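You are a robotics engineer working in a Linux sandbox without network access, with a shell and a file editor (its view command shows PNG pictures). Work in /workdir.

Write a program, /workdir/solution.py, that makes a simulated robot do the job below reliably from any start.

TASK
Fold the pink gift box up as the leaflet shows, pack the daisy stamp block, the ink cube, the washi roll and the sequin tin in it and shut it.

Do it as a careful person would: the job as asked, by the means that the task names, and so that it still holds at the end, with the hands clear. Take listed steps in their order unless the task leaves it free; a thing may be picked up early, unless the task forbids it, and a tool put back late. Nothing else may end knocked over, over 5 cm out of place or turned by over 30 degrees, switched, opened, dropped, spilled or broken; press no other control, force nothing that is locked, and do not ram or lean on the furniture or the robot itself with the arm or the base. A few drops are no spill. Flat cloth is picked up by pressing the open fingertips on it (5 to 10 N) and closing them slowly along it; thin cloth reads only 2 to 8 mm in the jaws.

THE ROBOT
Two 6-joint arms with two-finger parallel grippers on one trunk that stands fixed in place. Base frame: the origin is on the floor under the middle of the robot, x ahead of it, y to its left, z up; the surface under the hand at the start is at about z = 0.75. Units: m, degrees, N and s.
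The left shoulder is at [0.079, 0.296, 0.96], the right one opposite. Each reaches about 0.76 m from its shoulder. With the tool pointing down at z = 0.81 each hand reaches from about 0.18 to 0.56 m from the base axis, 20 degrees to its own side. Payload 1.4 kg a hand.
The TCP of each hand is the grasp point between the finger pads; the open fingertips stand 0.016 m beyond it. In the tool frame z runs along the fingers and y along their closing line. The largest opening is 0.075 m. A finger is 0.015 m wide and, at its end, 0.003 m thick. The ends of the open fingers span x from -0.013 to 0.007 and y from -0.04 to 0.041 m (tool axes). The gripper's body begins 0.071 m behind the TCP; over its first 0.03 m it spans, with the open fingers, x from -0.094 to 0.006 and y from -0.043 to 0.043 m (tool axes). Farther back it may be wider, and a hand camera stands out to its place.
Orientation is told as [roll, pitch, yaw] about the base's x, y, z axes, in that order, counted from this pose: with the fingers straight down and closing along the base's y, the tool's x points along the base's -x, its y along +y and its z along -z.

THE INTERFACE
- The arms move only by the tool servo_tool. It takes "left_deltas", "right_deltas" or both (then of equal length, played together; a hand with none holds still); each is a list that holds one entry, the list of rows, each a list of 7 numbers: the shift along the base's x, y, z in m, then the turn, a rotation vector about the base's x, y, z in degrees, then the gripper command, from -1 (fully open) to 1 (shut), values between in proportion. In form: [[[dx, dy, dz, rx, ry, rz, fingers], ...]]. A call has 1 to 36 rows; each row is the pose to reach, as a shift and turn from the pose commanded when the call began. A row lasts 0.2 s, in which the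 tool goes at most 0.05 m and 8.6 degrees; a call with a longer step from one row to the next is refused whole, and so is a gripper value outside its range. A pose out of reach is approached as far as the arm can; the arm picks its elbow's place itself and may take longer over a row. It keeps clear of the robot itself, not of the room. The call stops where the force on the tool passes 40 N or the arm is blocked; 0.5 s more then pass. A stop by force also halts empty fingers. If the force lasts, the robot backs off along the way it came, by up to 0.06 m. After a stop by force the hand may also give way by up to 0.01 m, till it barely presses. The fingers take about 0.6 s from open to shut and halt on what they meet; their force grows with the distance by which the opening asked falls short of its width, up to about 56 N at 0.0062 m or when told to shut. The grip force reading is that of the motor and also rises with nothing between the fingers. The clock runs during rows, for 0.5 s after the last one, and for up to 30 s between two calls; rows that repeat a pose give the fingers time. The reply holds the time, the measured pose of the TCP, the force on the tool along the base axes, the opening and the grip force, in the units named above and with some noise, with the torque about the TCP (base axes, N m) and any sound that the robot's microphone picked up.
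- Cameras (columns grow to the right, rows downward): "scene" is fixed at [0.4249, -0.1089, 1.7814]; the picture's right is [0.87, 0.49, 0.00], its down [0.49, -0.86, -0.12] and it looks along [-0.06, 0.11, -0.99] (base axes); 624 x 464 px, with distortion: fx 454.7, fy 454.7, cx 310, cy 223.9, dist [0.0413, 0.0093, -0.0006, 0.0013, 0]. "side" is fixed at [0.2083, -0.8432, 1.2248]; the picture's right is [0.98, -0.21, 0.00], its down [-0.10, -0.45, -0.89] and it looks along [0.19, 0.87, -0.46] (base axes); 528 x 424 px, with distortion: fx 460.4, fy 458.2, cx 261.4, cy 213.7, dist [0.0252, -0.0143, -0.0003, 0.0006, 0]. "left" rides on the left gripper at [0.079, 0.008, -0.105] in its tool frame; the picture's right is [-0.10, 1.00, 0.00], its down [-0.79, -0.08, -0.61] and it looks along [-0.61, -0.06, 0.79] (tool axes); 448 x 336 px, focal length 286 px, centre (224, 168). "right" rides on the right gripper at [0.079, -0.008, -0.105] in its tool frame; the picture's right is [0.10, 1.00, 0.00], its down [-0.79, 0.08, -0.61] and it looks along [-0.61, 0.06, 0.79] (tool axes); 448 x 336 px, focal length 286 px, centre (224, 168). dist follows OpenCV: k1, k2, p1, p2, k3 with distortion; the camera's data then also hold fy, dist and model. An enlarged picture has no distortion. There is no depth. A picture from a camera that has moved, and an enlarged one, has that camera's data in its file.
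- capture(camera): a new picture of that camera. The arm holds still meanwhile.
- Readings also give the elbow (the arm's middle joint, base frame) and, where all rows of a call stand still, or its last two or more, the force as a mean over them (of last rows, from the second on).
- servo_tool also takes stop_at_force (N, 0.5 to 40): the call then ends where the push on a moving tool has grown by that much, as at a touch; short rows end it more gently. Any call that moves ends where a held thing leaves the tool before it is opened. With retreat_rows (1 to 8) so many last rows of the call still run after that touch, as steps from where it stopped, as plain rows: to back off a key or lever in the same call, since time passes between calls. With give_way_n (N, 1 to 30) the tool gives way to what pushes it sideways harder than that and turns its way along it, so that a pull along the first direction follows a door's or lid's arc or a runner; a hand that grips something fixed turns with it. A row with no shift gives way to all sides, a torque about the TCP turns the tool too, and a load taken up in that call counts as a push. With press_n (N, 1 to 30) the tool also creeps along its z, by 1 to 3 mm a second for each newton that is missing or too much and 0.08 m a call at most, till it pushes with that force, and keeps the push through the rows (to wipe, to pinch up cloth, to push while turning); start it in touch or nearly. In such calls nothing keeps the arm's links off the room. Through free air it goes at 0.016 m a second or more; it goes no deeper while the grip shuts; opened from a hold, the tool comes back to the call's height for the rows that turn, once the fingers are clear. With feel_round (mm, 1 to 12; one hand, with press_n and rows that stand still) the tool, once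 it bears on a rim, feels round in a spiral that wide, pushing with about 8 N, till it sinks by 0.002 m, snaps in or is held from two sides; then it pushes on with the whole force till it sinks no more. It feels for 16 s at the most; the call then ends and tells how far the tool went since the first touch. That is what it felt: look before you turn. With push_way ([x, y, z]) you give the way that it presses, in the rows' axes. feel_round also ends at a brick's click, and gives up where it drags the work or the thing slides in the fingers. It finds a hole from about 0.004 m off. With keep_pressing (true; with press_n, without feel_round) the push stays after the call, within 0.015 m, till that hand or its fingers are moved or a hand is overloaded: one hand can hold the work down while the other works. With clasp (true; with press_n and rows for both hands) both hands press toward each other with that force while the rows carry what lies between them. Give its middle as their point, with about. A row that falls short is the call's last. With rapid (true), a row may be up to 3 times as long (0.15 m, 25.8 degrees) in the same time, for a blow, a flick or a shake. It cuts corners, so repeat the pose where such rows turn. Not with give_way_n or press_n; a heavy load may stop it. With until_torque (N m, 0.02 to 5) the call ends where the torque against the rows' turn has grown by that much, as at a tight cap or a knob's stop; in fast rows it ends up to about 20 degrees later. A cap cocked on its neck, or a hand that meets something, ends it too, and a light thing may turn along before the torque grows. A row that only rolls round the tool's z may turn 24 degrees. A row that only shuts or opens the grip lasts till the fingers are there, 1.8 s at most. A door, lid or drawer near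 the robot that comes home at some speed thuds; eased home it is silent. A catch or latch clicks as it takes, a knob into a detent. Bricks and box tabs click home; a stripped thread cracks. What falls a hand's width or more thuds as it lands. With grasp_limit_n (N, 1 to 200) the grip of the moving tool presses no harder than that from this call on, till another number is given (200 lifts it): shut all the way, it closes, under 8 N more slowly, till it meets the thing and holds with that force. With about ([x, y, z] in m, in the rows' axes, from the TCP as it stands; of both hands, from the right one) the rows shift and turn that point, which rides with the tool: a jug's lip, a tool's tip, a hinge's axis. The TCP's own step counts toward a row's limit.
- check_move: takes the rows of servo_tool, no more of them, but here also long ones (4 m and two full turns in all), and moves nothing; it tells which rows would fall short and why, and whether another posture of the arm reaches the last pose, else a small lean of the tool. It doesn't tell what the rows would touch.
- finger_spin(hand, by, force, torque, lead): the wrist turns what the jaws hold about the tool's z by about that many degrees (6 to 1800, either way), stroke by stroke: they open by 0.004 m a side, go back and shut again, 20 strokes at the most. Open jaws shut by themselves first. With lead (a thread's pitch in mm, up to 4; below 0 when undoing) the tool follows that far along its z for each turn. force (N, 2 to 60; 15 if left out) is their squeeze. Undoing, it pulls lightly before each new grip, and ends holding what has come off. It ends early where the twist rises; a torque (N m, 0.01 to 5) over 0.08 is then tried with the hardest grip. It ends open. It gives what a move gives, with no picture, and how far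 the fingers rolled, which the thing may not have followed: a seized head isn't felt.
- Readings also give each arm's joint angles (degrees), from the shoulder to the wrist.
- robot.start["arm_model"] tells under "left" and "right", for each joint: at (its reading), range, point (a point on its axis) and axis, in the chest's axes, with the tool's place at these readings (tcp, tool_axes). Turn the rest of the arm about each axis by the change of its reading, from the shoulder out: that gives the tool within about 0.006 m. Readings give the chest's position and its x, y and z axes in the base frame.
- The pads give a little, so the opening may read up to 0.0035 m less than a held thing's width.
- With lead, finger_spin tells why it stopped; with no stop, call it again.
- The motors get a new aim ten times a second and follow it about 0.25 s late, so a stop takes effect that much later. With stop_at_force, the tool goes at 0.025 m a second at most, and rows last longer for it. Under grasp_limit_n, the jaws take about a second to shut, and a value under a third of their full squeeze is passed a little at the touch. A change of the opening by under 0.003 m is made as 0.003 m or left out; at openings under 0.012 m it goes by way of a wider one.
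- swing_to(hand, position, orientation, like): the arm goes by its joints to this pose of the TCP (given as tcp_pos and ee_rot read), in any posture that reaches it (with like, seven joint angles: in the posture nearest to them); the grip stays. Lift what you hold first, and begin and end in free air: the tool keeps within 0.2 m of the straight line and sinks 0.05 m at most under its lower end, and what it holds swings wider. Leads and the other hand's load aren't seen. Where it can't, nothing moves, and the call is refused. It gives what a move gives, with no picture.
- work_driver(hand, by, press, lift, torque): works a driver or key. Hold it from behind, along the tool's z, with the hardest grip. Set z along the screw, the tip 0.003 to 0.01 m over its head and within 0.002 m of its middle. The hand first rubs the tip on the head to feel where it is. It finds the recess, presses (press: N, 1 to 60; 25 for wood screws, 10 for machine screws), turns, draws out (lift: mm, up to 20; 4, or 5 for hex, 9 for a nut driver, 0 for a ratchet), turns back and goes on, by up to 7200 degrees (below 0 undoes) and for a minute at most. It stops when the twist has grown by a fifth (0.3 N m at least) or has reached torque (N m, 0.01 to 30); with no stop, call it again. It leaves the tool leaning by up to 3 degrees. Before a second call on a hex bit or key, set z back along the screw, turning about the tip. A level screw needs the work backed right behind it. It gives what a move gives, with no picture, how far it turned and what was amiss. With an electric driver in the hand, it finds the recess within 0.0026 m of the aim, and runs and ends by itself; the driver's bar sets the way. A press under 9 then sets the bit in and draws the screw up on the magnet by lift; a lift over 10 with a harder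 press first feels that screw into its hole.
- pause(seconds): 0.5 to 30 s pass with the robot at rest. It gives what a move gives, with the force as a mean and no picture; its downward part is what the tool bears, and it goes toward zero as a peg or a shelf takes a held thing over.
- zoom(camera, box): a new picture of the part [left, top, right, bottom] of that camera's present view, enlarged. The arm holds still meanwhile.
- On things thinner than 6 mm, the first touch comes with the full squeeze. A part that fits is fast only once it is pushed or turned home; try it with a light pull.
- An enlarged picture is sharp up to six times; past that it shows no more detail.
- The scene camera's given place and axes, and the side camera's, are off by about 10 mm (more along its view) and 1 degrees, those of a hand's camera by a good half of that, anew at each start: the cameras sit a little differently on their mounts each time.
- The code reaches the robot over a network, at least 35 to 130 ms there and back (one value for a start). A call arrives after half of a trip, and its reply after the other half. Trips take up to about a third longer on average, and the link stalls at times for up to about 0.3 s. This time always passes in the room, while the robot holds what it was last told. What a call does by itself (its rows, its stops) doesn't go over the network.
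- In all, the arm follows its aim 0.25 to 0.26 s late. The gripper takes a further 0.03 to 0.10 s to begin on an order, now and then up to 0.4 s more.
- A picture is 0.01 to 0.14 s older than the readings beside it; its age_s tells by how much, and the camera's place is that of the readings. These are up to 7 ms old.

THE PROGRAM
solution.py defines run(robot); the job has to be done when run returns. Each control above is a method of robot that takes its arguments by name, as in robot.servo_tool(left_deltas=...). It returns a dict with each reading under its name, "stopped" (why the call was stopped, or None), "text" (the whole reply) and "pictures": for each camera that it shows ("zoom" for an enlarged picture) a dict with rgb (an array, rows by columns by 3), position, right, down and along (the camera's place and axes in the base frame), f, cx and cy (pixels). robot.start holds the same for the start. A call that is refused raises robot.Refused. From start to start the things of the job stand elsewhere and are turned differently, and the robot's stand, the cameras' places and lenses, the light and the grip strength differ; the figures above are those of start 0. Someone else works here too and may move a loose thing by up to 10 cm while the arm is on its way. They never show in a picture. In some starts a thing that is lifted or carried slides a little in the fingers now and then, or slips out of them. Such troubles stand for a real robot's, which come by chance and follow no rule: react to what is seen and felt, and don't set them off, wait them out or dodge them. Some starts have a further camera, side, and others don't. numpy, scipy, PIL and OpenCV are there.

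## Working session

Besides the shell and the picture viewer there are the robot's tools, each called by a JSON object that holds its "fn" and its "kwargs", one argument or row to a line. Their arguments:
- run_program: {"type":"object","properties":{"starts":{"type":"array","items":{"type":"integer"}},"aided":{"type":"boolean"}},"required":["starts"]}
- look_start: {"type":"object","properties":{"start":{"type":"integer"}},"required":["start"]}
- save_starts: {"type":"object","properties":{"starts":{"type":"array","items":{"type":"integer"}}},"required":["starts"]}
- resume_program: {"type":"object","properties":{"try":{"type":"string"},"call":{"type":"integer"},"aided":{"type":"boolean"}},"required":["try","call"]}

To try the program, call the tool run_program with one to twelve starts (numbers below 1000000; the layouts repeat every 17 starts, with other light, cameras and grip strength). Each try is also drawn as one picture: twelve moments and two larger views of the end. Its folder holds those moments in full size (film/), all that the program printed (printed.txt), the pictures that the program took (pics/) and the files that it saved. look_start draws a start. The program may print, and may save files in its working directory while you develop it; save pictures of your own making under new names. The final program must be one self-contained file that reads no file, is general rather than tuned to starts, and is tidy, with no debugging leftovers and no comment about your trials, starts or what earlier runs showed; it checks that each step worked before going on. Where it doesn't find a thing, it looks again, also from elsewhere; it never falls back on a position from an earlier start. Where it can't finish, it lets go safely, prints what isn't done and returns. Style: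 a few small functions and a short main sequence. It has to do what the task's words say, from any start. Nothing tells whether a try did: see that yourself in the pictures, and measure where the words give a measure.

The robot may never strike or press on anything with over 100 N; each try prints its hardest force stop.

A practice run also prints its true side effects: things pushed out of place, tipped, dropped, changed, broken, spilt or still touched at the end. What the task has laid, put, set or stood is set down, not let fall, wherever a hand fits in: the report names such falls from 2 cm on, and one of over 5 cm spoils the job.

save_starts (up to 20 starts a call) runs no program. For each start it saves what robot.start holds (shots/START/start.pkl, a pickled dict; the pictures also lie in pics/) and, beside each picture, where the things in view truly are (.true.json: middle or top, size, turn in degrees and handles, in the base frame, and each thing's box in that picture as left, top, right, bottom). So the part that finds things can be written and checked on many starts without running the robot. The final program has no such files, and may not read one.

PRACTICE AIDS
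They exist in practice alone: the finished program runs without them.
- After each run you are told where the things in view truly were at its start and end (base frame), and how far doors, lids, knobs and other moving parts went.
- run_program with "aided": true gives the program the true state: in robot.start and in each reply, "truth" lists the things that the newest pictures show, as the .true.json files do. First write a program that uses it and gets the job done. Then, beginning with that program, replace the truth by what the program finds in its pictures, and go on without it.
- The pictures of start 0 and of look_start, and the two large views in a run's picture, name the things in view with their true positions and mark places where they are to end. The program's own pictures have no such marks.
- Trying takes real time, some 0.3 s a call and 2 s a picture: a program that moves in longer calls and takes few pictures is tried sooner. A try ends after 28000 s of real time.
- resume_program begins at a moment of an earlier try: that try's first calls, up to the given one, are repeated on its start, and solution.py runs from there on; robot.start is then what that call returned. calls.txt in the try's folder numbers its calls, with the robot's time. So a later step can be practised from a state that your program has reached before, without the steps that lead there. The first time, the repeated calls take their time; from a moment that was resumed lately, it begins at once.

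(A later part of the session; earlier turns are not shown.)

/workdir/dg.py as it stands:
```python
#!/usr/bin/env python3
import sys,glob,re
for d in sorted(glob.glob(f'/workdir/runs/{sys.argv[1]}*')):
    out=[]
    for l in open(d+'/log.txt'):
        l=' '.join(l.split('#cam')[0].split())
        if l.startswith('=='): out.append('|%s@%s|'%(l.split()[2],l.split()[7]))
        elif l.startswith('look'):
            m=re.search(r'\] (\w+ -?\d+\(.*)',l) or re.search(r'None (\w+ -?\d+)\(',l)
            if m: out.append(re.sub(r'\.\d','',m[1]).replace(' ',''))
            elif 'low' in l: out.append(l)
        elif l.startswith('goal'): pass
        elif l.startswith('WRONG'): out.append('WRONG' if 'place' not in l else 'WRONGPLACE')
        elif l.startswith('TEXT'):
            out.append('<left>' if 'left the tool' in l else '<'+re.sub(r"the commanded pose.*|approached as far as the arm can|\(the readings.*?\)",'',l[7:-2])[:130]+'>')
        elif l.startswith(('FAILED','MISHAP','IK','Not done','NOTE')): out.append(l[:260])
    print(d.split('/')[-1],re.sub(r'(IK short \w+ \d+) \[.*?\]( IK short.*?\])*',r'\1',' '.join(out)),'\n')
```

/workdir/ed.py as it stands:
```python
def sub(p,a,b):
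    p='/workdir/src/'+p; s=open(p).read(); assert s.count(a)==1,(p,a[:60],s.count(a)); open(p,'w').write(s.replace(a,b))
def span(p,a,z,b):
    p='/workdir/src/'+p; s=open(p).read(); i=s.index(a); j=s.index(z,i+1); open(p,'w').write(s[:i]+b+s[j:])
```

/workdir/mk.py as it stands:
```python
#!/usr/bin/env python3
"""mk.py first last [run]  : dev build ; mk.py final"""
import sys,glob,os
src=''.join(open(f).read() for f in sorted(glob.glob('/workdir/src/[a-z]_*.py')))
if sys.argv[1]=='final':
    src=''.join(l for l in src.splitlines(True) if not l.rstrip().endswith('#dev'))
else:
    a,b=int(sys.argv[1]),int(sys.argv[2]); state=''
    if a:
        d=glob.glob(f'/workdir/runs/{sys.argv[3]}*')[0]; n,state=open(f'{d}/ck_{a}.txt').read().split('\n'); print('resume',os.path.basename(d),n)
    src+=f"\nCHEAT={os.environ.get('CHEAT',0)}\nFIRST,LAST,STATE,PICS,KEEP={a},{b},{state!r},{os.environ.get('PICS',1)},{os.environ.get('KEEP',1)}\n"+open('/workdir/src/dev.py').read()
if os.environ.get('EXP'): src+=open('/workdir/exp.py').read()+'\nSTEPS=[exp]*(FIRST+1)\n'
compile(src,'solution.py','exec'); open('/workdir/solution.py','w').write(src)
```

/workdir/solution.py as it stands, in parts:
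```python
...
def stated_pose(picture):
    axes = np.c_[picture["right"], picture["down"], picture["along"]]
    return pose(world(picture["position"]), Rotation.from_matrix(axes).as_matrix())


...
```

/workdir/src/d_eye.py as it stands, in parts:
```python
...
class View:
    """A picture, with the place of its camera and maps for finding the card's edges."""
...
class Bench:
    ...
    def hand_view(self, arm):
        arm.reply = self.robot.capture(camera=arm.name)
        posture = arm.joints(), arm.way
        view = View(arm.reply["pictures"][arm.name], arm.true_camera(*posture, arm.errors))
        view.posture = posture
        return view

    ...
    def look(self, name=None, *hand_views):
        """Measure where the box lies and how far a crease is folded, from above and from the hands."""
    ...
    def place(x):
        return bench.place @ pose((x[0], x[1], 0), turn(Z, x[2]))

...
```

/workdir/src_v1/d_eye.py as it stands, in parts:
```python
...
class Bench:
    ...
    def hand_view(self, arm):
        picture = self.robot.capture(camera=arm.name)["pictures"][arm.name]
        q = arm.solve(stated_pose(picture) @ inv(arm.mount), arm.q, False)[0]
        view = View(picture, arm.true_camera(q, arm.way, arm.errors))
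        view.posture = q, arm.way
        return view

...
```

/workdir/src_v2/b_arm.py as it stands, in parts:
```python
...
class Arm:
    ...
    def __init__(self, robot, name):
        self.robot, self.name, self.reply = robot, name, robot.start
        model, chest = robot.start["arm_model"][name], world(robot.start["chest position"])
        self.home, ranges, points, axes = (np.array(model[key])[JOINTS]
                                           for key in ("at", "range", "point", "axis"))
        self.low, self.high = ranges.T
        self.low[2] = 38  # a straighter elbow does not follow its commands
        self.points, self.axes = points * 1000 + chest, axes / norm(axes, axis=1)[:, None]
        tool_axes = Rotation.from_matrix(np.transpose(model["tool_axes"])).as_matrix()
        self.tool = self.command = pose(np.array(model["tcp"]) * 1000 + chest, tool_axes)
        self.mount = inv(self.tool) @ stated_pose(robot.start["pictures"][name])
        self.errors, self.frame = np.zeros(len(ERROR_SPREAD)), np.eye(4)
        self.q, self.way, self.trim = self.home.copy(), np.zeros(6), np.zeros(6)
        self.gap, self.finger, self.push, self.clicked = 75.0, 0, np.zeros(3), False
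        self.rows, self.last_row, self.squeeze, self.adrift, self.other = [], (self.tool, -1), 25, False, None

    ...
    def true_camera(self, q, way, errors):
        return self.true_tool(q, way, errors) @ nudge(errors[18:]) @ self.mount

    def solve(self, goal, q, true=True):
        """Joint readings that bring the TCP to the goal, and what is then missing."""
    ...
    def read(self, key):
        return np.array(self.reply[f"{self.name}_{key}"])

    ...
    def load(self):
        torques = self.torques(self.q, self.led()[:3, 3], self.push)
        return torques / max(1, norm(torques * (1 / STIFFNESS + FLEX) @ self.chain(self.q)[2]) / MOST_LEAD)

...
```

{"fn": "run_program", "kwargs": {
  "starts": [4,3,8,11,13,9,15,14],
  "aided": true
}}

```text
start 4: the program ran to its end; ended at 14 s after 7 calls; force stops 0; side effects: none; picture: runs/090_start4/film.png
truly, at the start (base frame, m): pink gift box middle [0.431, -0.19, 0.751], turned 141.0 degrees; daisy stamp block middle [0.361, 0.151, 0.768], turned 20.0 degrees; pink gift box inside top [0.43, -0.191, 0.753], turned 141.0 degrees; ink cube middle [0.438, 0.173, 0.768], turned 10.0 degrees; washi roll middle [0.386, 0.065, 0.768], turned -164.0 degrees; sequin tin middle [0.463, 0.087, 0.767], turned 26.0 degrees; order board middle [0.412, 0.119, 0.754], turned 16.0 degrees; pink gift box right side middle [0.338, -0.113, 0.751], turned to 0.0 degrees (shut 90.0, open 0.0); pink gift box right back ear middle [0.268, -0.198, 0.751], turned to 0.0 degrees (shut 90.0, open 0.0); pink gift box right front ear middle [0.41, -0.026, 0.751], turned to -0.0 degrees (shut 90.0, open 0.0); pink gift box back wall middle [0.361, -0.275, 0.751], turned to -0.0 degrees (shut 90.0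, open 0.0); pink gift box right lid wing middle [0.206, -0.289, 0.751], turned to 0.0 degrees (shut 90.0, open 0.0); pink gift box front wall middle [0.502, -0.104, 0.751], turned to -0.0 degrees (shut 90.0, open 0.0); pink gift box lid middle [0.294, -0.357, 0.751], turned to -0.0 degrees (shut 90.0, open 0.0); pink gift box wall top middle [0.519, -0.083, 0.751], turned to -0.0 degrees (shut 90.0, open 0.0); pink gift box inner wall middle [0.536, -0.062, 0.751], turned to -0.0 degrees (shut 90.0, open 0.0)
truly, at the end (base frame, m): pink gift box middle [0.431, -0.19, 0.751], turned 141.0 degrees; daisy stamp block middle [0.361, 0.151, 0.768], turned 20.0 degrees; pink gift box inside top [0.43, -0.191, 0.753], turned 141.0 degrees; ink cube middle [0.438, 0.173, 0.768], turned 10.0 degrees; washi roll middle [0.386, 0.065, 0.768], turned -164.0 degrees; sequin tin middle [0.463, 0.087, 0.767], turned 26.0 degrees; pink gift box right lid wing middle [0.206, -0.289, 0.751], turned to 0.0 degrees (shut 90.0, open 0.0); pink gift box lid middle [0.294, -0.357, 0.751], turned to -0.0 degrees (shut 90.0, open 0.0); pink gift box right back ear middle [0.268, -0.198, 0.751], turned to 0.0 degrees (shut 90.0, open 0.0); pink gift box back wall middle [0.361, -0.275, 0.751], turned to -0.0 degrees (shut 90.0, open 0.0); pink gift box lid flap middle [0.23, -0.435, 0.751], turned to 0.0 degrees (shut 90.0, open 0.0); pink gift box left lid wing middle [0.377, -0.43, 0.751], turned to 0.0 degrees (shut 90.0, open 0.0); pink gift box right side middle [0.338, -0.113, 0.751], turned to 0.0 degrees (shut 90.0, open 0.0); pink gift box left back ear middle [0.454, -0.351, 0.751], turned to 0.0 degrees (shut 90.0, open 0.0); pink gift box left side middle [0.524, -0.266,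 0.751], turned to 0.0 degrees (shut 90.0, open 0.0); pink gift box right front ear middle [0.41, -0.026, 0.751], turned to -0.0 degrees (shut 90.0, open 0.0)
truly, parts that move: pink gift box right side turns from 90 (shut) to 0 (open) degrees: 0 at the start, 0 to 0 on the way, 0 at the end; pink gift box right back ear turns from 90 (shut) to 0 (open) degrees: 0 at the start, 0 to 0 on the way, 0 at the end; pink gift box right front ear turns from 90 (shut) to 0 (open) degrees: -0 at the start, -0 to -0 on the way, -0 at the end; pink gift box back wall turns from 90 (shut) to 0 (open) degrees: -0 at the start, -0 to -0 on the way, -0 at the end; pink gift box right lid wing turns from 90 (shut) to 0 (open) degrees: 0 at the start, 0 to 0 on the way, 0 at the end; pink gift box front wall turns from 90 (shut) to 0 (open) degrees: -0 at the start, -0 to -0 on the way, -0 at the end; pink gift box lid turns from 90 (shut) to 0 (open) degrees: -0 at the start, -0 to -0 on the way, -0 at the end; pink gift box wall top turns from 90 (shut) to 0 (open) degrees: -0 at the start, -0 to -0 on the way, -0 at the end

start 3: the program ran to its end; ended at 14 s after 7 calls; force stops 0; side effects: none; picture: runs/090_start3/film.png
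truly, at the start (base frame, m): pink gift box middle [0.552, -0.21, 0.751], turned 159.0 degrees; daisy stamp block middle [0.492, 0.154, 0.768], turned -45.0 degrees; pink gift box inside top [0.551, -0.212, 0.753], turned 159.0 degrees; ink cube middle [0.544, 0.093, 0.768], turned -55.0 degrees; washi roll middle [0.424, 0.095, 0.768], turned 131.0 degrees; sequin tin middle [0.476, 0.034, 0.767], turned -39.0 degrees; order board middle [0.484, 0.094, 0.754], turned -49.0 degrees; pink gift box right back ear middle [0.4, -0.27, 0.751], turned to 0.0 degrees (shut 90.0, open 0.0); pink gift box right side middle [0.439, -0.167, 0.751], turned to 0.0 degrees (shut 90.0, open 0.0); pink gift box right front ear middle [0.479, -0.062, 0.751], turned to -0.0 degrees (shut 90.0, open 0.0); pink gift box right lid wing middle [0.37, -0.375, 0.751], turned to 0.0 degrees (shut 90.0, open 0.0); pink gift box back wall middle [0.512, -0.313, 0.751], turned to -0.0 degrees (shut 90.0, open 0.0); pink gift box lid middle [0.475, -0.412, 0.751], turned to 0.0 degrees (shut 90.0, open 0.0); pink gift box front wall middle [0.591, -0.106, 0.751], turned to -0.0 degrees (shut 90.0, open 0.0); pink gift box wall top middle [0.601, -0.081, 0.751], turned to -0.0 degrees (shut 90.0, open 0.0); pink gift box inner wall middle [0.611, -0.056, 0.751], turned to 0.0 degrees (shut 90.0, open 0.0)
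truly, at the end (base frame, m): pink gift box middle [0.552, -0.21, 0.751], turned 159.0 degrees; daisy stamp block middle [0.492, 0.154, 0.768], turned -45.0 degrees; pink gift box inside top [0.551, -0.212, 0.753], turned 159.0 degrees; ink cube middle [0.544, 0.093, 0.768], turned -55.0 degrees; washi roll middle [0.424, 0.095, 0.768], turned 131.0 degrees; sequin tin middle [0.476, 0.034, 0.767], turned -39.0 degrees; pink gift box right back ear middle [0.4, -0.27, 0.751], turned to 0.0 degrees (shut 90.0, open 0.0); pink gift box back wall middle [0.512, -0.313, 0.751], turned to -0.0 degrees (shut 90.0, open 0.0); pink gift box right lid wing middle [0.37, -0.375, 0.751], turned to 0.0 degrees (shut 90.0, open 0.0); pink gift box lid middle [0.475, -0.412, 0.751], turned to 0.0 degrees (shut 90.0, open 0.0); pink gift box right side middle [0.439, -0.167, 0.751], turned to 0.0 degrees (shut 90.0, open 0.0); pink gift box lid flap middle [0.439, -0.506, 0.751], turned to 0.0 degrees (shut 90.0, open 0.0); pink gift box left lid wing middle [0.577, -0.454, 0.751], turned to 0.0 degrees (shut 90.0, open 0.0); pink gift box left back ear middle [0.625, -0.356, 0.751], turned to 0.0 degrees (shut 90.0, open 0.0); pink gift box left side middle [0.665, -0.253, 0.751], turned to 0.0 degrees (shut 90.0, open 0.0); pink gift box right front ear middle [0.479, -0.062, 0.751], turned to -0.0 degrees (shut 90.0, open 0.0)
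truly, parts that move: pink gift box right back ear turns from 90 (shut) to 0 (open) degrees: 0 at the start, 0 to 0 on the way, 0 at the end; pink gift box right side turns from 90 (shut) to 0 (open) degrees: 0 at the start, 0 to 0 on the way, 0 at the end; pink gift box right front ear turns from 90 (shut) to 0 (open) degrees: -0 at the start, -0 to -0 on the way, -0 at the end; pink gift box right lid wing turns from 90 (shut) to 0 (open) degrees: 0 at the start, 0 to 0 on the way, 0 at the end; pink gift box back wall turns from 90 (shut) to 0 (open) degrees: -0 at the start, -0 to -0 on the way, -0 at the end; pink gift box lid turns from 90 (shut) to 0 (open) degrees: 0 at the start, 0 to 0 on the way, 0 at the end; pink gift box front wall turns from 90 (shut) to 0 (open) degrees: -0 at the start, -0 to -0 on the way, -0 at the end; pink gift box wall top turns from 90 (shut) to 0 (open) degrees: -0 at the start, -0 to -0 on the way, -0 at the end

start 8: the program ran to its end; ended at 14 s after 7 calls; force stops 0; side effects: none; picture: runs/090_start8/film.png
truly, at the start (base frame, m): pink gift box middle [0.367, -0.228, 0.751], turned 179.0 degrees; daisy stamp block middle [0.442, 0.105, 0.768], turned -127.0 degrees; pink gift box inside top [0.367, -0.23, 0.753], turned 179.0 degrees; ink cube middle [0.39, 0.044, 0.768], turned -137.0 degrees; washi roll middle [0.374, 0.164, 0.768], turned 49.0 degrees; sequin tin middle [0.322, 0.103, 0.767], turned -121.0 degrees; pink gift box right front ear middle [0.249, -0.113, 0.751], turned to -0.0 degrees (shut 90.0, open 0.0); pink gift box front wall middle [0.37, -0.117, 0.751], turned to -0.0 degrees (shut 90.0, open 0.0); pink gift box wall top middle [0.37, -0.09, 0.751], turned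 to -0.0 degrees (shut 90.0, open 0.0); pink gift box right side middle [0.247, -0.225, 0.751], turned to 0.0 degrees (shut 90.0, open 0.0); pink gift box inner wall middle [0.371, -0.063, 0.751], turned to 0.0 degrees (shut 90.0, open 0.0); pink gift box left front ear middle [0.49, -0.118, 0.751], turned to -0.0 degrees (shut 90.0, open 0.0); pink gift box right back ear middle [0.245, -0.336, 0.751], turned to 0.0 degrees (shut 90.0, open 0.0); pink gift box back wall middle [0.365, -0.339, 0.751], turned to -0.0 degrees (shut 90.0, open 0.0); pink gift box left side middle [0.488, -0.231, 0.751], turned to 0.0 degrees (shut 90.0, open 0.0); order board middle [0.382, 0.104, 0.754], turned -131.0 degrees
truly, at the end (base frame, m): pink gift box middle [0.367, -0.228, 0.751], turned 179.0 degrees; daisy stamp block middle [0.442, 0.105, 0.768], turned -127.0 degrees; pink gift box inside top [0.367, -0.23, 0.753], turned 179.0 degrees; ink cube middle [0.39, 0.044, 0.768], turned -137.0 degrees; washi roll middle [0.374, 0.164, 0.768], turned 49.0 degrees; sequin tin middle [0.322, 0.103, 0.767], turned -121.0 degrees; pink gift box right back ear middle [0.245, -0.336, 0.751], turned to 0.0 degrees (shut 90.0, open 0.0); pink gift box back wall middle [0.365, -0.339, 0.751], turned to -0.0 degrees (shut 90.0, open 0.0); pink gift box right lid wing middle [0.252, -0.445, 0.751], turned to 0.0 degrees (shut 90.0, open 0.0); pink gift box right side middle [0.247, -0.225, 0.751], turned to 0.0 degrees (shut 90.0, open 0.0); pink gift box lid middle [0.363, -0.444, 0.751], turned to 0.0 degrees (shut 90.0, open 0.0); pink gift box left back ear middle [0.485, -0.341, 0.751], turned to 0.0 degrees (shut 90.0, open 0.0); pink gift box lid flap middle [0.361, -0.545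, 0.751], turned to 0.0 degrees (shut 90.0, open 0.0); pink gift box left lid wing middle [0.473, -0.45, 0.751], turned to 0.0 degrees (shut 90.0, open 0.0); pink gift box right front ear middle [0.249, -0.113, 0.751], turned to -0.0 degrees (shut 90.0, open 0.0); pink gift box left side middle [0.488, -0.231, 0.751], turned to 0.0 degrees (shut 90.0, open 0.0)
truly, parts that move: pink gift box right front ear turns from 90 (shut) to 0 (open) degrees: -0 at the start, -0 to -0 on the way, -0 at the end; pink gift box front wall turns from 90 (shut) to 0 (open) degrees: -0 at the start, -0 to -0 on the way, -0 at the end; pink gift box wall top turns from 90 (shut) to 0 (open) degrees: -0 at the start, -0 to -0 on the way, -0 at the end; pink gift box right side turns from 90 (shut) to 0 (open) degrees: 0 at the start, 0 to 0 on the way, 0 at the end; pink gift box inner wall turns from 90 (shut) to 0 (open) degrees: 0 at the start, 0 to 0 on the way, 0 at the end; pink gift box left front ear turns from 90 (shut) to 0 (open) degrees: -0 at the start, -0 to -0 on the way, -0 at the end; pink gift box right back ear turns from 90 (shut) to 0 (open) degrees: 0 at the start, 0 to 0 on the way, 0 at the end; pink gift box back wall turns from 90 (shut) to 0 (open) degrees: -0 at the start, -0 to -0 on the way, -0 at the end

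start 11: the program ran to its end; ended at 11 s after 7 calls; force stops 0; side effects: none; picture: runs/090_start11/film.png
truly, at the start (base frame, m): pink gift box middle [0.488, -0.3, 0.751], turned 168.0 degrees; daisy stamp block middle [0.515, 0.005, 0.768], turned 150.0 degrees; pink gift box inside top [0.488, -0.302, 0.753], turned 168.0 degrees; ink cube middle [0.449, 0.05, 0.768], turned 140.0 degrees; washi roll middle [0.565, 0.08, 0.768], turned -34.0 degrees; sequin tin middle [0.499, 0.125, 0.767], turned 156.0 degrees; pink gift box right side middle [0.37, -0.276, 0.751], turned to 0.0 degrees (shut 90.0, open 0.0); pink gift box right front ear middle [0.392, -0.165, 0.751], turned to -0.0 degrees (shut 90.0, open 0.0); pink gift box right back ear middle [0.348, -0.384, 0.751], turned to 0.0 degrees (shut 90.0, open 0.0); pink gift box front wall middle [0.51, -0.191, 0.751], turned to -0.0 degrees (shut 90.0, open 0.0); pink gift box back wall middle [0.466, -0.408, 0.751], turned to -0.0 degrees (shut 90.0, open 0.0); pink gift box wall top middle [0.516, -0.165, 0.751], turned to -0.0 degrees (shut 90.0, open 0.0); pink gift box inner wall middle [0.521, -0.138, 0.751], turned to 0.0 degrees (shut 90.0, open 0.0); pink gift box right lid wing middle [0.335, -0.493, 0.751], turned to 0.0 degrees (shut 90.0, open 0.0); pink gift box lid middle [0.444, -0.512, 0.751], turned to 0.0 degrees (shut 90.0, open 0.0); pink gift box left side middle [0.606, -0.324, 0.751], turned to 0.0 degrees (shut 90.0, open 0.0)
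truly, at the end (base frame, m): pink gift box middle [0.488, -0.3, 0.751], turned 168.0 degrees; daisy stamp block middle [0.515, 0.005, 0.768], turned 150.0 degrees; pink gift box inside top [0.488, -0.302, 0.753], turned 168.0 degrees; ink cube middle [0.449, 0.05, 0.768], turned 140.0 degrees; washi roll middle [0.565, 0.08, 0.768], turned -34.0 degrees; sequin tin middle [0.499, 0.125, 0.767], turned 156.0 degrees; pink gift box right back ear middle [0.348, -0.384, 0.751], turned to 0.0 degrees (shut 90.0, open 0.0); pink gift box back wall middle [0.466, -0.408, 0.751], turned to -0.0 degrees (shut 90.0, open 0.0); pink gift box right lid wing middle [0.335, -0.493, 0.751], turned to 0.0 degrees (shut 90.0, open 0.0); pink gift box right side middle [0.37, -0.276, 0.751], turned to 0.0 degrees (shut 90.0, open 0.0); pink gift box lid middle [0.444, -0.512, 0.751], turned to 0.0 degrees (shut 90.0, open 0.0); pink gift box left back ear middle [0.584, -0.432, 0.751], turned to 0.0 degrees (shut 90.0, open 0.0); pink gift box left lid wing middle [0.552, -0.537, 0.751], turned to 0.0 degrees (shut 90.0, open 0.0); pink gift box lid flap middle [0.424, -0.611, 0.751], turned to 0.0 degrees (shut 90.0, open 0.0); pink gift box left side middle [0.606, -0.324, 0.751], turned to 0.0 degrees (shut 90.0, open 0.0); pink gift box right front ear middle [0.392, -0.165, 0.751], turned to -0.0 degrees (shut 90.0, open 0.0)
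truly, parts that move: pink gift box right side turns from 90 (shut) to 0 (open) degrees: 0 at the start, 0 to 0 on the way, 0 at the end; pink gift box right front ear turns from 90 (shut) to 0 (open) degrees: -0 at the start, -0 to -0 on the way, -0 at the end; pink gift box right back ear turns from 90 (shut) to 0 (open) degrees: 0 at the start, 0 to 0 on the way, 0 at the end; pink gift box front wall turns from 90 (shut) to 0 (open) degrees: -0 at the start, -0 to -0 on the way, -0 at the end; pink gift box back wall turns from 90 (shut) to 0 (open) degrees: -0 at the start, -0 to -0 on the way, -0 at the end; pink gift box wall top turns from 90 (shut) to 0 (open) degrees: -0 at the start, -0 to -0 on the way, -0 at the end; pink gift box inner wall turns from 90 (shut) to 0 (open) degrees: 0 at the start, 0 to 0 on the way, 0 at the end; pink gift box right lid wing turns from 90 (shut) to 0 (open) degrees: 0 at the start, 0 to 0 on the way, 0 at the end

start 13: the program ran to its end; ended at 14 s after 7 calls; force stops 0; side effects: none; picture: runs/090_start13/film.png
truly, at the start (base frame, m): pink gift box middle [0.449, -0.085, 0.751], turned 168.0 degrees; daisy stamp block middle [0.365, 0.349, 0.768], turned -26.0 degrees; pink gift box inside top [0.448, -0.087, 0.753], turned 168.0 degrees; ink cube middle [0.434, 0.308, 0.768], turned -36.0 degrees; washi roll middle [0.32, 0.272, 0.768], turned 150.0 degrees; sequin tin middle [0.389, 0.231, 0.767], turned -20.0 degrees; pink gift box right side middle [0.331, -0.06, 0.751], turned to 0.0 degrees (shut 90.0, open 0.0); pink gift box right front ear middle [0.355, 0.05, 0.751], turned to -0.0 degrees (shut 90.0, open 0.0); pink gift box right back ear middle [0.308, -0.167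, 0.751], turned to 0.0 degrees (shut 90.0, open 0.0); order board middle [0.377, 0.29, 0.754], turned -30.0 degrees; pink gift box front wall middle [0.472, 0.023, 0.751], turned to -0.0 degrees (shut 90.0, open 0.0); pink gift box wall top middle [0.478, 0.05, 0.751], turned to -0.0 degrees (shut 90.0, open 0.0); pink gift box back wall middle [0.425, -0.193, 0.751], turned to -0.0 degrees (shut 90.0, open 0.0); pink gift box inner wall middle [0.484, 0.076, 0.751], turned to -0.0 degrees (shut 90.0, open 0.0); pink gift box right lid wing middle [0.294, -0.276, 0.751], turned to 0.0 degrees (shut 90.0, open 0.0); pink gift box lid middle [0.403, -0.296, 0.751], turned to 0.0 degrees (shut 90.0, open 0.0)
truly, at the end (base frame, m): pink gift box middle [0.449, -0.085, 0.751], turned 168.0 degrees; daisy stamp block middle [0.365, 0.349, 0.768], turned -26.0 degrees; pink gift box inside top [0.448, -0.087, 0.753], turned 168.0 degrees; ink cube middle [0.434, 0.308, 0.768], turned -36.0 degrees; washi roll middle [0.32, 0.272, 0.768], turned 150.0 degrees; sequin tin middle [0.389, 0.231, 0.767], turned -20.0 degrees; pink gift box right back ear middle [0.308, -0.167, 0.751], turned to 0.0 degrees (shut 90.0, open 0.0); pink gift box back wall middle [0.425, -0.193, 0.751], turned to -0.0 degrees (shut 90.0, open 0.0); pink gift box right lid wing middle [0.294, -0.276, 0.751], turned to 0.0 degrees (shut 90.0, open 0.0); pink gift box lid middle [0.403, -0.296, 0.751], turned to 0.0 degrees (shut 90.0, open 0.0); pink gift box right side middle [0.331, -0.06, 0.751], turned to 0.0 degrees (shut 90.0, open 0.0); pink gift box lid flap middle [0.382, -0.395, 0.751], turned to 0.0 degrees (shut 90.0, open 0.0); pink gift box left lid wing middle [0.51, -0.323, 0.751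], turned to 0.0 degrees (shut 90.0, open 0.0); pink gift box left back ear middle [0.543, -0.218, 0.751], turned to 0.0 degrees (shut 90.0, open 0.0); pink gift box left side middle [0.567, -0.11, 0.751], turned to 0.0 degrees (shut 90.0, open 0.0); pink gift box front wall middle [0.472, 0.023, 0.751], turned to -0.0 degrees (shut 90.0, open 0.0)
truly, parts that move: pink gift box right side turns from 90 (shut) to 0 (open) degrees: 0 at the start, 0 to 0 on the way, 0 at the end; pink gift box right front ear turns from 90 (shut) to 0 (open) degrees: -0 at the start, -0 to -0 on the way, -0 at the end; pink gift box right back ear turns from 90 (shut) to 0 (open) degrees: 0 at the start, 0 to 0 on the way, 0 at the end; pink gift box front wall turns from 90 (shut) to 0 (open) degrees: -0 at the start, -0 to -0 on the way, -0 at the end; pink gift box wall top turns from 90 (shut) to 0 (open) degrees: -0 at the start, -0 to -0 on the way, -0 at the end; pink gift box back wall turns from 90 (shut) to 0 (open) degrees: -0 at the start, -0 to -0 on the way, -0 at the end; pink gift box inner wall turns from 90 (shut) to 0 (open) degrees: -0 at the start, -0 to -0 on the way, -0 at the end; pink gift box right lid wing turns from 90 (shut) to 0 (open) degrees: 0 at the start, 0 to 0 on the way, 0 at the end

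start 9: the program ran to its end; ended at 14 s after 7 calls; force stops 0; side effects: none; picture: runs/090_start9/film.png
truly, at the start (base frame, m): pink gift box middle [0.398, -0.153, 0.751], turned -177.0 degrees; daisy stamp block middle [0.499, 0.195, 0.768], turned -88.0 degrees; pink gift box inside top [0.398, -0.155, 0.753], turned -177.0 degrees; ink cube middle [0.497, 0.115, 0.768], turned -98.0 degrees; washi roll middle [0.409, 0.198, 0.768], turned 88.0 degrees; sequin tin middle [0.407, 0.118, 0.767], turned -82.0 degrees; order board middle [0.453, 0.156, 0.754], turned -92.0 degrees; pink gift box right front ear middle [0.272, -0.047, 0.751], turned to -0.0 degrees (shut 90.0, open 0.0); pink gift box right side middle [0.278, -0.16, 0.751], turned to 0.0 degrees (shut 90.0, open 0.0); pink gift box front wall middle [0.392, -0.043, 0.751], turned to -0.0 degrees (shut 90.0, open 0.0); pink gift box wall top middle [0.391, -0.015, 0.751], turned to -0.0 degrees (shut 90.0, open 0.0); pink gift box inner wall middle [0.389, 0.012, 0.751], turned to 0.0 degrees (shut 90.0, open 0.0); pink gift box right back ear middle [0.284, -0.27, 0.751], turned to 0.0 degrees (shut 90.0, open 0.0); pink gift box back wall middle [0.404, -0.264, 0.751], turned to -0.0 degrees (shut 90.0, open 0.0); pink gift box left front ear middle [0.513, -0.035, 0.751], turned to -0.0 degrees (shut 90.0, open 0.0); pink gift box left side middle [0.519, -0.147, 0.751], turned to 0.0 degrees (shut 90.0, open 0.0)
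truly, at the end (base frame, m): pink gift box middle [0.398, -0.153, 0.751], turned -177.0 degrees; daisy stamp block middle [0.499, 0.195, 0.768], turned -88.0 degrees; pink gift box inside top [0.398, -0.155, 0.753], turned -177.0 degrees; ink cube middle [0.497, 0.115, 0.768], turned -98.0 degrees; washi roll middle [0.409, 0.198, 0.768], turned 88.0 degrees; sequin tin middle [0.407, 0.118, 0.767], turned -82.0 degrees; pink gift box right back ear middle [0.284, -0.27, 0.751], turned to 0.0 degrees (shut 90.0, open 0.0); pink gift box back wall middle [0.404, -0.264, 0.751], turned to -0.0 degrees (shut 90.0, open 0.0); pink gift box right lid wing middle [0.3, -0.378, 0.751], turned to 0.0 degrees (shut 90.0, open 0.0); pink gift box lid middle [0.41, -0.369, 0.751], turned to 0.0 degrees (shut 90.0, open 0.0); pink gift box right side middle [0.278, -0.16, 0.751], turned to 0.0 degrees (shut 90.0, open 0.0); pink gift box lid flap middle [0.415, -0.47, 0.751], turned to 0.0 degrees (shut 90.0, open 0.0); pink gift box left back ear middle [0.524, -0.257, 0.751], turned to 0.0 degrees (shut 90.0, open 0.0); pink gift box left lid wing middle [0.521, -0.366, 0.751], turned to 0.0 degrees (shut 90.0, open 0.0); pink gift box left side middle [0.519, -0.147, 0.751], turned to 0.0 degrees (shut 90.0, open 0.0); pink gift box right front ear middle [0.272, -0.047, 0.751], turned to -0.0 degrees (shut 90.0, open 0.0)
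truly, parts that move: pink gift box right front ear turns from 90 (shut) to 0 (open) degrees: -0 at the start, -0 to -0 on the way, -0 at the end; pink gift box right side turns from 90 (shut) to 0 (open) degrees: 0 at the start, 0 to 0 on the way, 0 at the end; pink gift box front wall turns from 90 (shut) to 0 (open) degrees: -0 at the start, -0 to -0 on the way, -0 at the end; pink gift box wall top turns from 90 (shut) to 0 (open) degrees: -0 at the start, -0 to -0 on the way, -0 at the end; pink gift box inner wall turns from 90 (shut) to 0 (open) degrees: 0 at the start, 0 to 0 on the way, 0 at the end; pink gift box right back ear turns from 90 (shut) to 0 (open) degrees: 0 at the start, 0 to 0 on the way, 0 at the end; pink gift box back wall turns from 90 (shut) to 0 (open) degrees: -0 at the start, -0 to -0 on the way, -0 at the end; pink gift box left front ear turns from 90 (shut) to 0 (open) degrees: -0 at the start, -0 to -0 on the way, -0 at the end

start 15: the program ran to its end; ended at 15 s after 7 calls; force stops 0; side effects: none; picture: runs/090_start15/film.png
truly, at the start (base frame, m): pink gift box middle [0.419, -0.158, 0.751], turned 166.0 degrees; daisy stamp block middle [0.421, 0.173, 0.768], turned -105.0 degrees; pink gift box inside top [0.419, -0.16, 0.753], turned 166.0 degrees; ink cube middle [0.396, 0.097, 0.768], turned -115.0 degrees; washi roll middle [0.336, 0.201, 0.768], turned 71.0 degrees; sequin tin middle [0.311, 0.125, 0.767], turned -99.0 degrees; order board middle [0.366, 0.149, 0.754], turned -109.0 degrees; pink gift box right side middle [0.302, -0.129, 0.751], turned to 0.0 degrees (shut 90.0, open 0.0); pink gift box right front ear middle [0.33, -0.019, 0.751], turned to -0.0 degrees (shut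 90.0, open 0.0); pink gift box right back ear middle [0.276, -0.235, 0.751], turned to 0.0 degrees (shut 90.0, open 0.0); pink gift box front wall middle [0.446, -0.05, 0.751], turned to -0.0 degrees (shut 90.0, open 0.0); pink gift box wall top middle [0.453, -0.024, 0.751], turned to -0.0 degrees (shut 90.0, open 0.0); pink gift box inner wall middle [0.46, 0.002, 0.751], turned to 0.0 degrees (shut 90.0, open 0.0); pink gift box back wall middle [0.392, -0.265, 0.751], turned to -0.0 degrees (shut 90.0, open 0.0); pink gift box right lid wing middle [0.259, -0.344, 0.751], turned to 0.0 degrees (shut 90.0, open 0.0); pink gift box left side middle [0.536, -0.187, 0.751], turned to 0.0 degrees (shut 90.0, open 0.0)
truly, at the end (base frame, m): pink gift box middle [0.419, -0.158, 0.751], turned 166.0 degrees; daisy stamp block middle [0.421, 0.173, 0.768], turned -105.0 degrees; pink gift box inside top [0.419, -0.16, 0.753], turned 166.0 degrees; ink cube middle [0.396, 0.097, 0.768], turned -115.0 degrees; washi roll middle [0.336, 0.201, 0.768], turned 71.0 degrees; sequin tin middle [0.311, 0.125, 0.767], turned -99.0 degrees; pink gift box back wall middle [0.392, -0.265, 0.751], turned to -0.0 degrees (shut 90.0, open 0.0); pink gift box right back ear middle [0.276, -0.235, 0.751], turned to 0.0 degrees (shut 90.0, open 0.0); pink gift box lid middle [0.367, -0.368, 0.751], turned to 0.0 degrees (shut 90.0, open 0.0); pink gift box right lid wing middle [0.259, -0.344, 0.751], turned to 0.0 degrees (shut 90.0, open 0.0); pink gift box right side middle [0.302, -0.129, 0.751], turned to 0.0 degrees (shut 90.0, open 0.0); pink gift box left back ear middle [0.509, -0.294, 0.751], turned to 0.0 degrees (shut 90.0, open 0.0); pink gift box lid flap middle [0.342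, -0.466, 0.751], turned to 0.0 degrees (shut 90.0, open 0.0); pink gift box left lid wing middle [0.473, -0.398, 0.751], turned to 0.0 degrees (shut 90.0, open 0.0); pink gift box left side middle [0.536, -0.187, 0.751], turned to 0.0 degrees (shut 90.0, open 0.0); pink gift box front wall middle [0.446, -0.05, 0.751], turned to -0.0 degrees (shut 90.0, open 0.0)
truly, parts that move: pink gift box right side turns from 90 (shut) to 0 (open) degrees: 0 at the start, 0 to 0 on the way, 0 at the end; pink gift box right front ear turns from 90 (shut) to 0 (open) degrees: -0 at the start, -0 to -0 on the way, -0 at the end; pink gift box right back ear turns from 90 (shut) to 0 (open) degrees: 0 at the start, 0 to 0 on the way, 0 at the end; pink gift box front wall turns from 90 (shut) to 0 (open) degrees: -0 at the start, -0 to -0 on the way, -0 at the end; pink gift box wall top turns from 90 (shut) to 0 (open) degrees: -0 at the start, -0 to -0 on the way, -0 at the end; pink gift box inner wall turns from 90 (shut) to 0 (open) degrees: 0 at the start, 0 to 0 on the way, 0 at the end; pink gift box back wall turns from 90 (shut) to 0 (open) degrees: -0 at the start, -0 to -0 on the way, -0 at the end; pink gift box right lid wing turns from 90 (shut) to 0 (open) degrees: 0 at the start, 0 to 0 on the way, 0 at the end

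start 14: the program ran to its end; ended at 13 s after 7 calls; force stops 0; side effects: none; picture: runs/090_start14/film.png
truly, at the start (base frame, m): pink gift box middle [0.51, -0.159, 0.751], turned 166.0 degrees; daisy stamp block middle [0.635, 0.144, 0.768], turned -128.0 degrees; pink gift box inside top [0.509, -0.16, 0.753], turned 166.0 degrees; ink cube middle [0.581, 0.085, 0.768], turned -138.0 degrees; washi roll middle [0.568, 0.205, 0.768], turned 48.0 degrees; sequin tin middle [0.514, 0.145, 0.767], turned -122.0 degrees; pink gift box right side middle [0.393, -0.129, 0.751], turned to 0.0 degrees (shut 90.0, open 0.0); pink gift box right back ear middle [0.366, -0.236, 0.751], turned to 0.0 degrees (shut 90.0, open 0.0); pink gift box right front ear middle [0.421, -0.02, 0.751], turned to -0.0 degrees (shut 90.0, open 0.0); pink gift box right lid wing middle [0.349, -0.344, 0.751], turned to 0.0 degrees (shut 90.0, open 0.0); pink gift box back wall middle [0.483, -0.266, 0.751], turned to -0.0 degrees (shut 90.0, open 0.0); pink gift box front wall middle [0.537, -0.051, 0.751], turned to -0.0 degrees (shut 90.0, open 0.0); pink gift box wall top middle [0.544, -0.025, 0.751], turned to -0.0 degrees (shut 90.0, open 0.0); pink gift box inner wall middle [0.55, 0.001, 0.751], turned to 0.0 degrees (shut 90.0, open 0.0); pink gift box lid middle [0.457, -0.368, 0.751], turned to 0.0 degrees (shut 90.0, open 0.0); pink gift box left side middle [0.627, -0.188, 0.751], turned to 0.0 degrees (shut 90.0, open 0.0)
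truly, at the end (base frame, m): pink gift box middle [0.51, -0.159, 0.751], turned 166.0 degrees; daisy stamp block middle [0.635, 0.144, 0.768], turned -128.0 degrees; pink gift box inside top [0.509, -0.16, 0.753], turned 166.0 degrees; ink cube middle [0.581, 0.085, 0.768], turned -138.0 degrees; washi roll middle [0.568, 0.205, 0.768], turned 48.0 degrees; sequin tin middle [0.514, 0.145, 0.767], turned -122.0 degrees; pink gift box right back ear middle [0.366, -0.236, 0.751], turned to 0.0 degrees (shut 90.0, open 0.0); pink gift box right lid wing middle [0.349, -0.344, 0.751], turned to 0.0 degrees (shut 90.0, open 0.0); pink gift box back wall middle [0.483, -0.266, 0.751], turned to -0.0 degrees (shut 90.0, open 0.0); pink gift box lid middle [0.457, -0.368, 0.751], turned to 0.0 degrees (shut 90.0, open 0.0); pink gift box right side middle [0.393, -0.129, 0.751], turned to 0.0 degrees (shut 90.0, open 0.0); pink gift box lid flap middle [0.432, -0.466, 0.751], turned to 0.0 degrees (shut 90.0, open 0.0); pink gift box left back ear middle [0.6, -0.295, 0.751], turned to 0.0 degrees (shut 90.0, open 0.0); pink gift box left lid wing middle [0.563, -0.399, 0.751], turned to 0.0 degrees (shut 90.0, open 0.0); pink gift box left side middle [0.627, -0.188, 0.751], turned to 0.0 degrees (shut 90.0, open 0.0); pink gift box right front ear middle [0.421, -0.02, 0.751], turned to -0.0 degrees (shut 90.0, open 0.0)
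truly, parts that move: pink gift box right side turns from 90 (shut) to 0 (open) degrees: 0 at the start, 0 to 0 on the way, 0 at the end; pink gift box right back ear turns from 90 (shut) to 0 (open) degrees: 0 at the start, 0 to 0 on the way, 0 at the end; pink gift box right front ear turns from 90 (shut) to 0 (open) degrees: -0 at the start, -0 to -0 on the way, -0 at the end; pink gift box right lid wing turns from 90 (shut) to 0 (open) degrees: 0 at the start, 0 to 0 on the way, 0 at the end; pink gift box back wall turns from 90 (shut) to 0 (open) degrees: -0 at the start, -0 to -0 on the way, -0 at the end; pink gift box front wall turns from 90 (shut) to 0 (open) degrees: -0 at the start, -0 to -0 on the way, -0 at the end; pink gift box wall top turns from 90 (shut) to 0 (open) degrees: -0 at the start, -0 to -0 on the way, -0 at the end; pink gift box inner wall turns from 90 (shut) to 0 (open) degrees: 0 at the start, 0 to 0 on the way, 0 at the end
```

```bash
cd /workdir && ./dg.py 090
```

```text
090_start11 FAILED prepare KeyError('right_ee_rot') n.py", line 834, in attempt 

090_start13 FAILED prepare KeyError('right_ee_rot') n.py", line 834, in attempt 

090_start14 FAILED prepare KeyError('right_ee_rot') n.py", line 834, in attempt 

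090_start15 FAILED prepare KeyError('right_ee_rot') n.py", line 834, in attempt 

090_start3 FAILED prepare KeyError('right_ee_rot') n.py", line 834, in attempt 

090_start4 FAILED prepare KeyError('right_ee_rot') n.py", line 834, in attempt 

090_start8 FAILED prepare KeyError('right_ee_rot') n.py", line 834, in attempt 

090_start9 FAILED prepare KeyError('right_ee_rot') n.py", line 834, in attempt 
```

```bash
cd /workdir && python3 - <<'E'
exec(open('/workdir/ed.py').read())
span('d_eye.py','        arm.reply = self.robot.capture','        view.posture','''        picture = self.robot.capture(camera=arm.name)["pictures"][arm.name]
        posture = arm.solve(stated_pose(picture) @ inv(arm.stated_mount), arm.q, False)[0], arm.way
        view = View(picture, arm.true_camera(*posture, arm.errors))
''')
sub('b_arm.py','self.mount = inv(self.tool)','self.mount = self.stated_mount = inv(self.tool)')
E
cat > smoke.py <<'E'
# runs the built solution.py against a stub robot: catches plain Python errors in prepare/look
import os,pickle,glob,json,numpy as np,cv2,time
os.makedirs('/tmp/smoke',exist_ok=True); os.chdir('/tmp/smoke')
G={}; exec(open('/workdir/solution.py').read(),G)
R='/workdir/runs/086_start4'
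def pics(kind):
    for f in sorted(glob.glob(R+'/pics/*.json')):
        if '000_' in f or '.true' in f: continue
        if ('zoom' in f)==(kind=='zoom'):
            p=json.load(open(f)); p['rgb']=cv2.imread(f[:-4]+'png')[...,::-1].copy(); yield p
class Stub:
    class Refused(Exception): pass
    start=pickle.load(open('/workdir/shots/4/start.pkl','rb')); z,c=pics('zoom'),pics('hand')
    def servo_tool(s,**k): return {**s.start,'stopped':None,'text':'','time':0}
    def zoom(s,**k): return {'pictures':{'zoom':next(s.z)}}
    def capture(s,camera): return {'pictures':{camera:next(s.c)}}
G['LAST']=0; G['run'](Stub()); b=G['_B'][0]
v=b.hand_view(b.right); b.place=G['pose']((370,-196,0),b.place[:3,:3]); t=time.time(); b.look('far side',v,v); print(time.time()-t)
for n in ('front','lid','near back ear'): b.look(n)
print(open('log.txt').read()[-1500:])
E
CHEAT=1 ./mk.py 0 7 && python3 - < smoke.py 2>&1 | cut -c1-200 | tail -20
```

```text
mount [-1.8 -0.8  2.6  0.2]
440.0 648.5 765.5 859.5 1014.0 1138.5 cal right [  0.7  -0.4   0.1  -4.7   0.   -5.6  -0.1   0.1   0.2   0.3  -0.1  -0.  -30.1   6.5   6.5  -0.2  -0.3  -0.4   0.    0.1   0.1   0.    0.   -0.2]
TEXT ['']
TEXT ['']
TEXT ['']
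TEXT ['']
TEXT ['']
TEXT ['']
TEXT ['']
TEXT ['']
TEXT ['']
  look#2 [ 416. -183.] -39.2 sc 365 off None  #cam 
mount [-0.2  0.4  7.   0.9]
431.0 578.5 634.5 787.5 969.5 1201.5 cal left [-0.2 -1.   1.   2.3 -0.1  0.2 -0.2 -0.2 -0.1  0.2  0.3 -0.  -4.1  5.   2.4  0.3 -0.7  0.2 -0.2  0.2  0.1 -0.4 -0.  -0.2]
== done 0 prepare call 41 sim 0 real 8
  look#3 [ 370. -196.] -39.1 sc 569 off None fs -1(?) #cam 
  look#4 [ 372. -197.] -39.2 sc 228 off None front 1(?) top 1(?) inner 1(?) #cam 
  look#5 [ 374. -198.] -39.2 sc 159 off None lid 92(?) back 86(?) flap 86(?) #cam 
  look#6 [ 373. -197.] -39.1 sc 118 off None nbe 39(?) ns 1(?) #cam 
```

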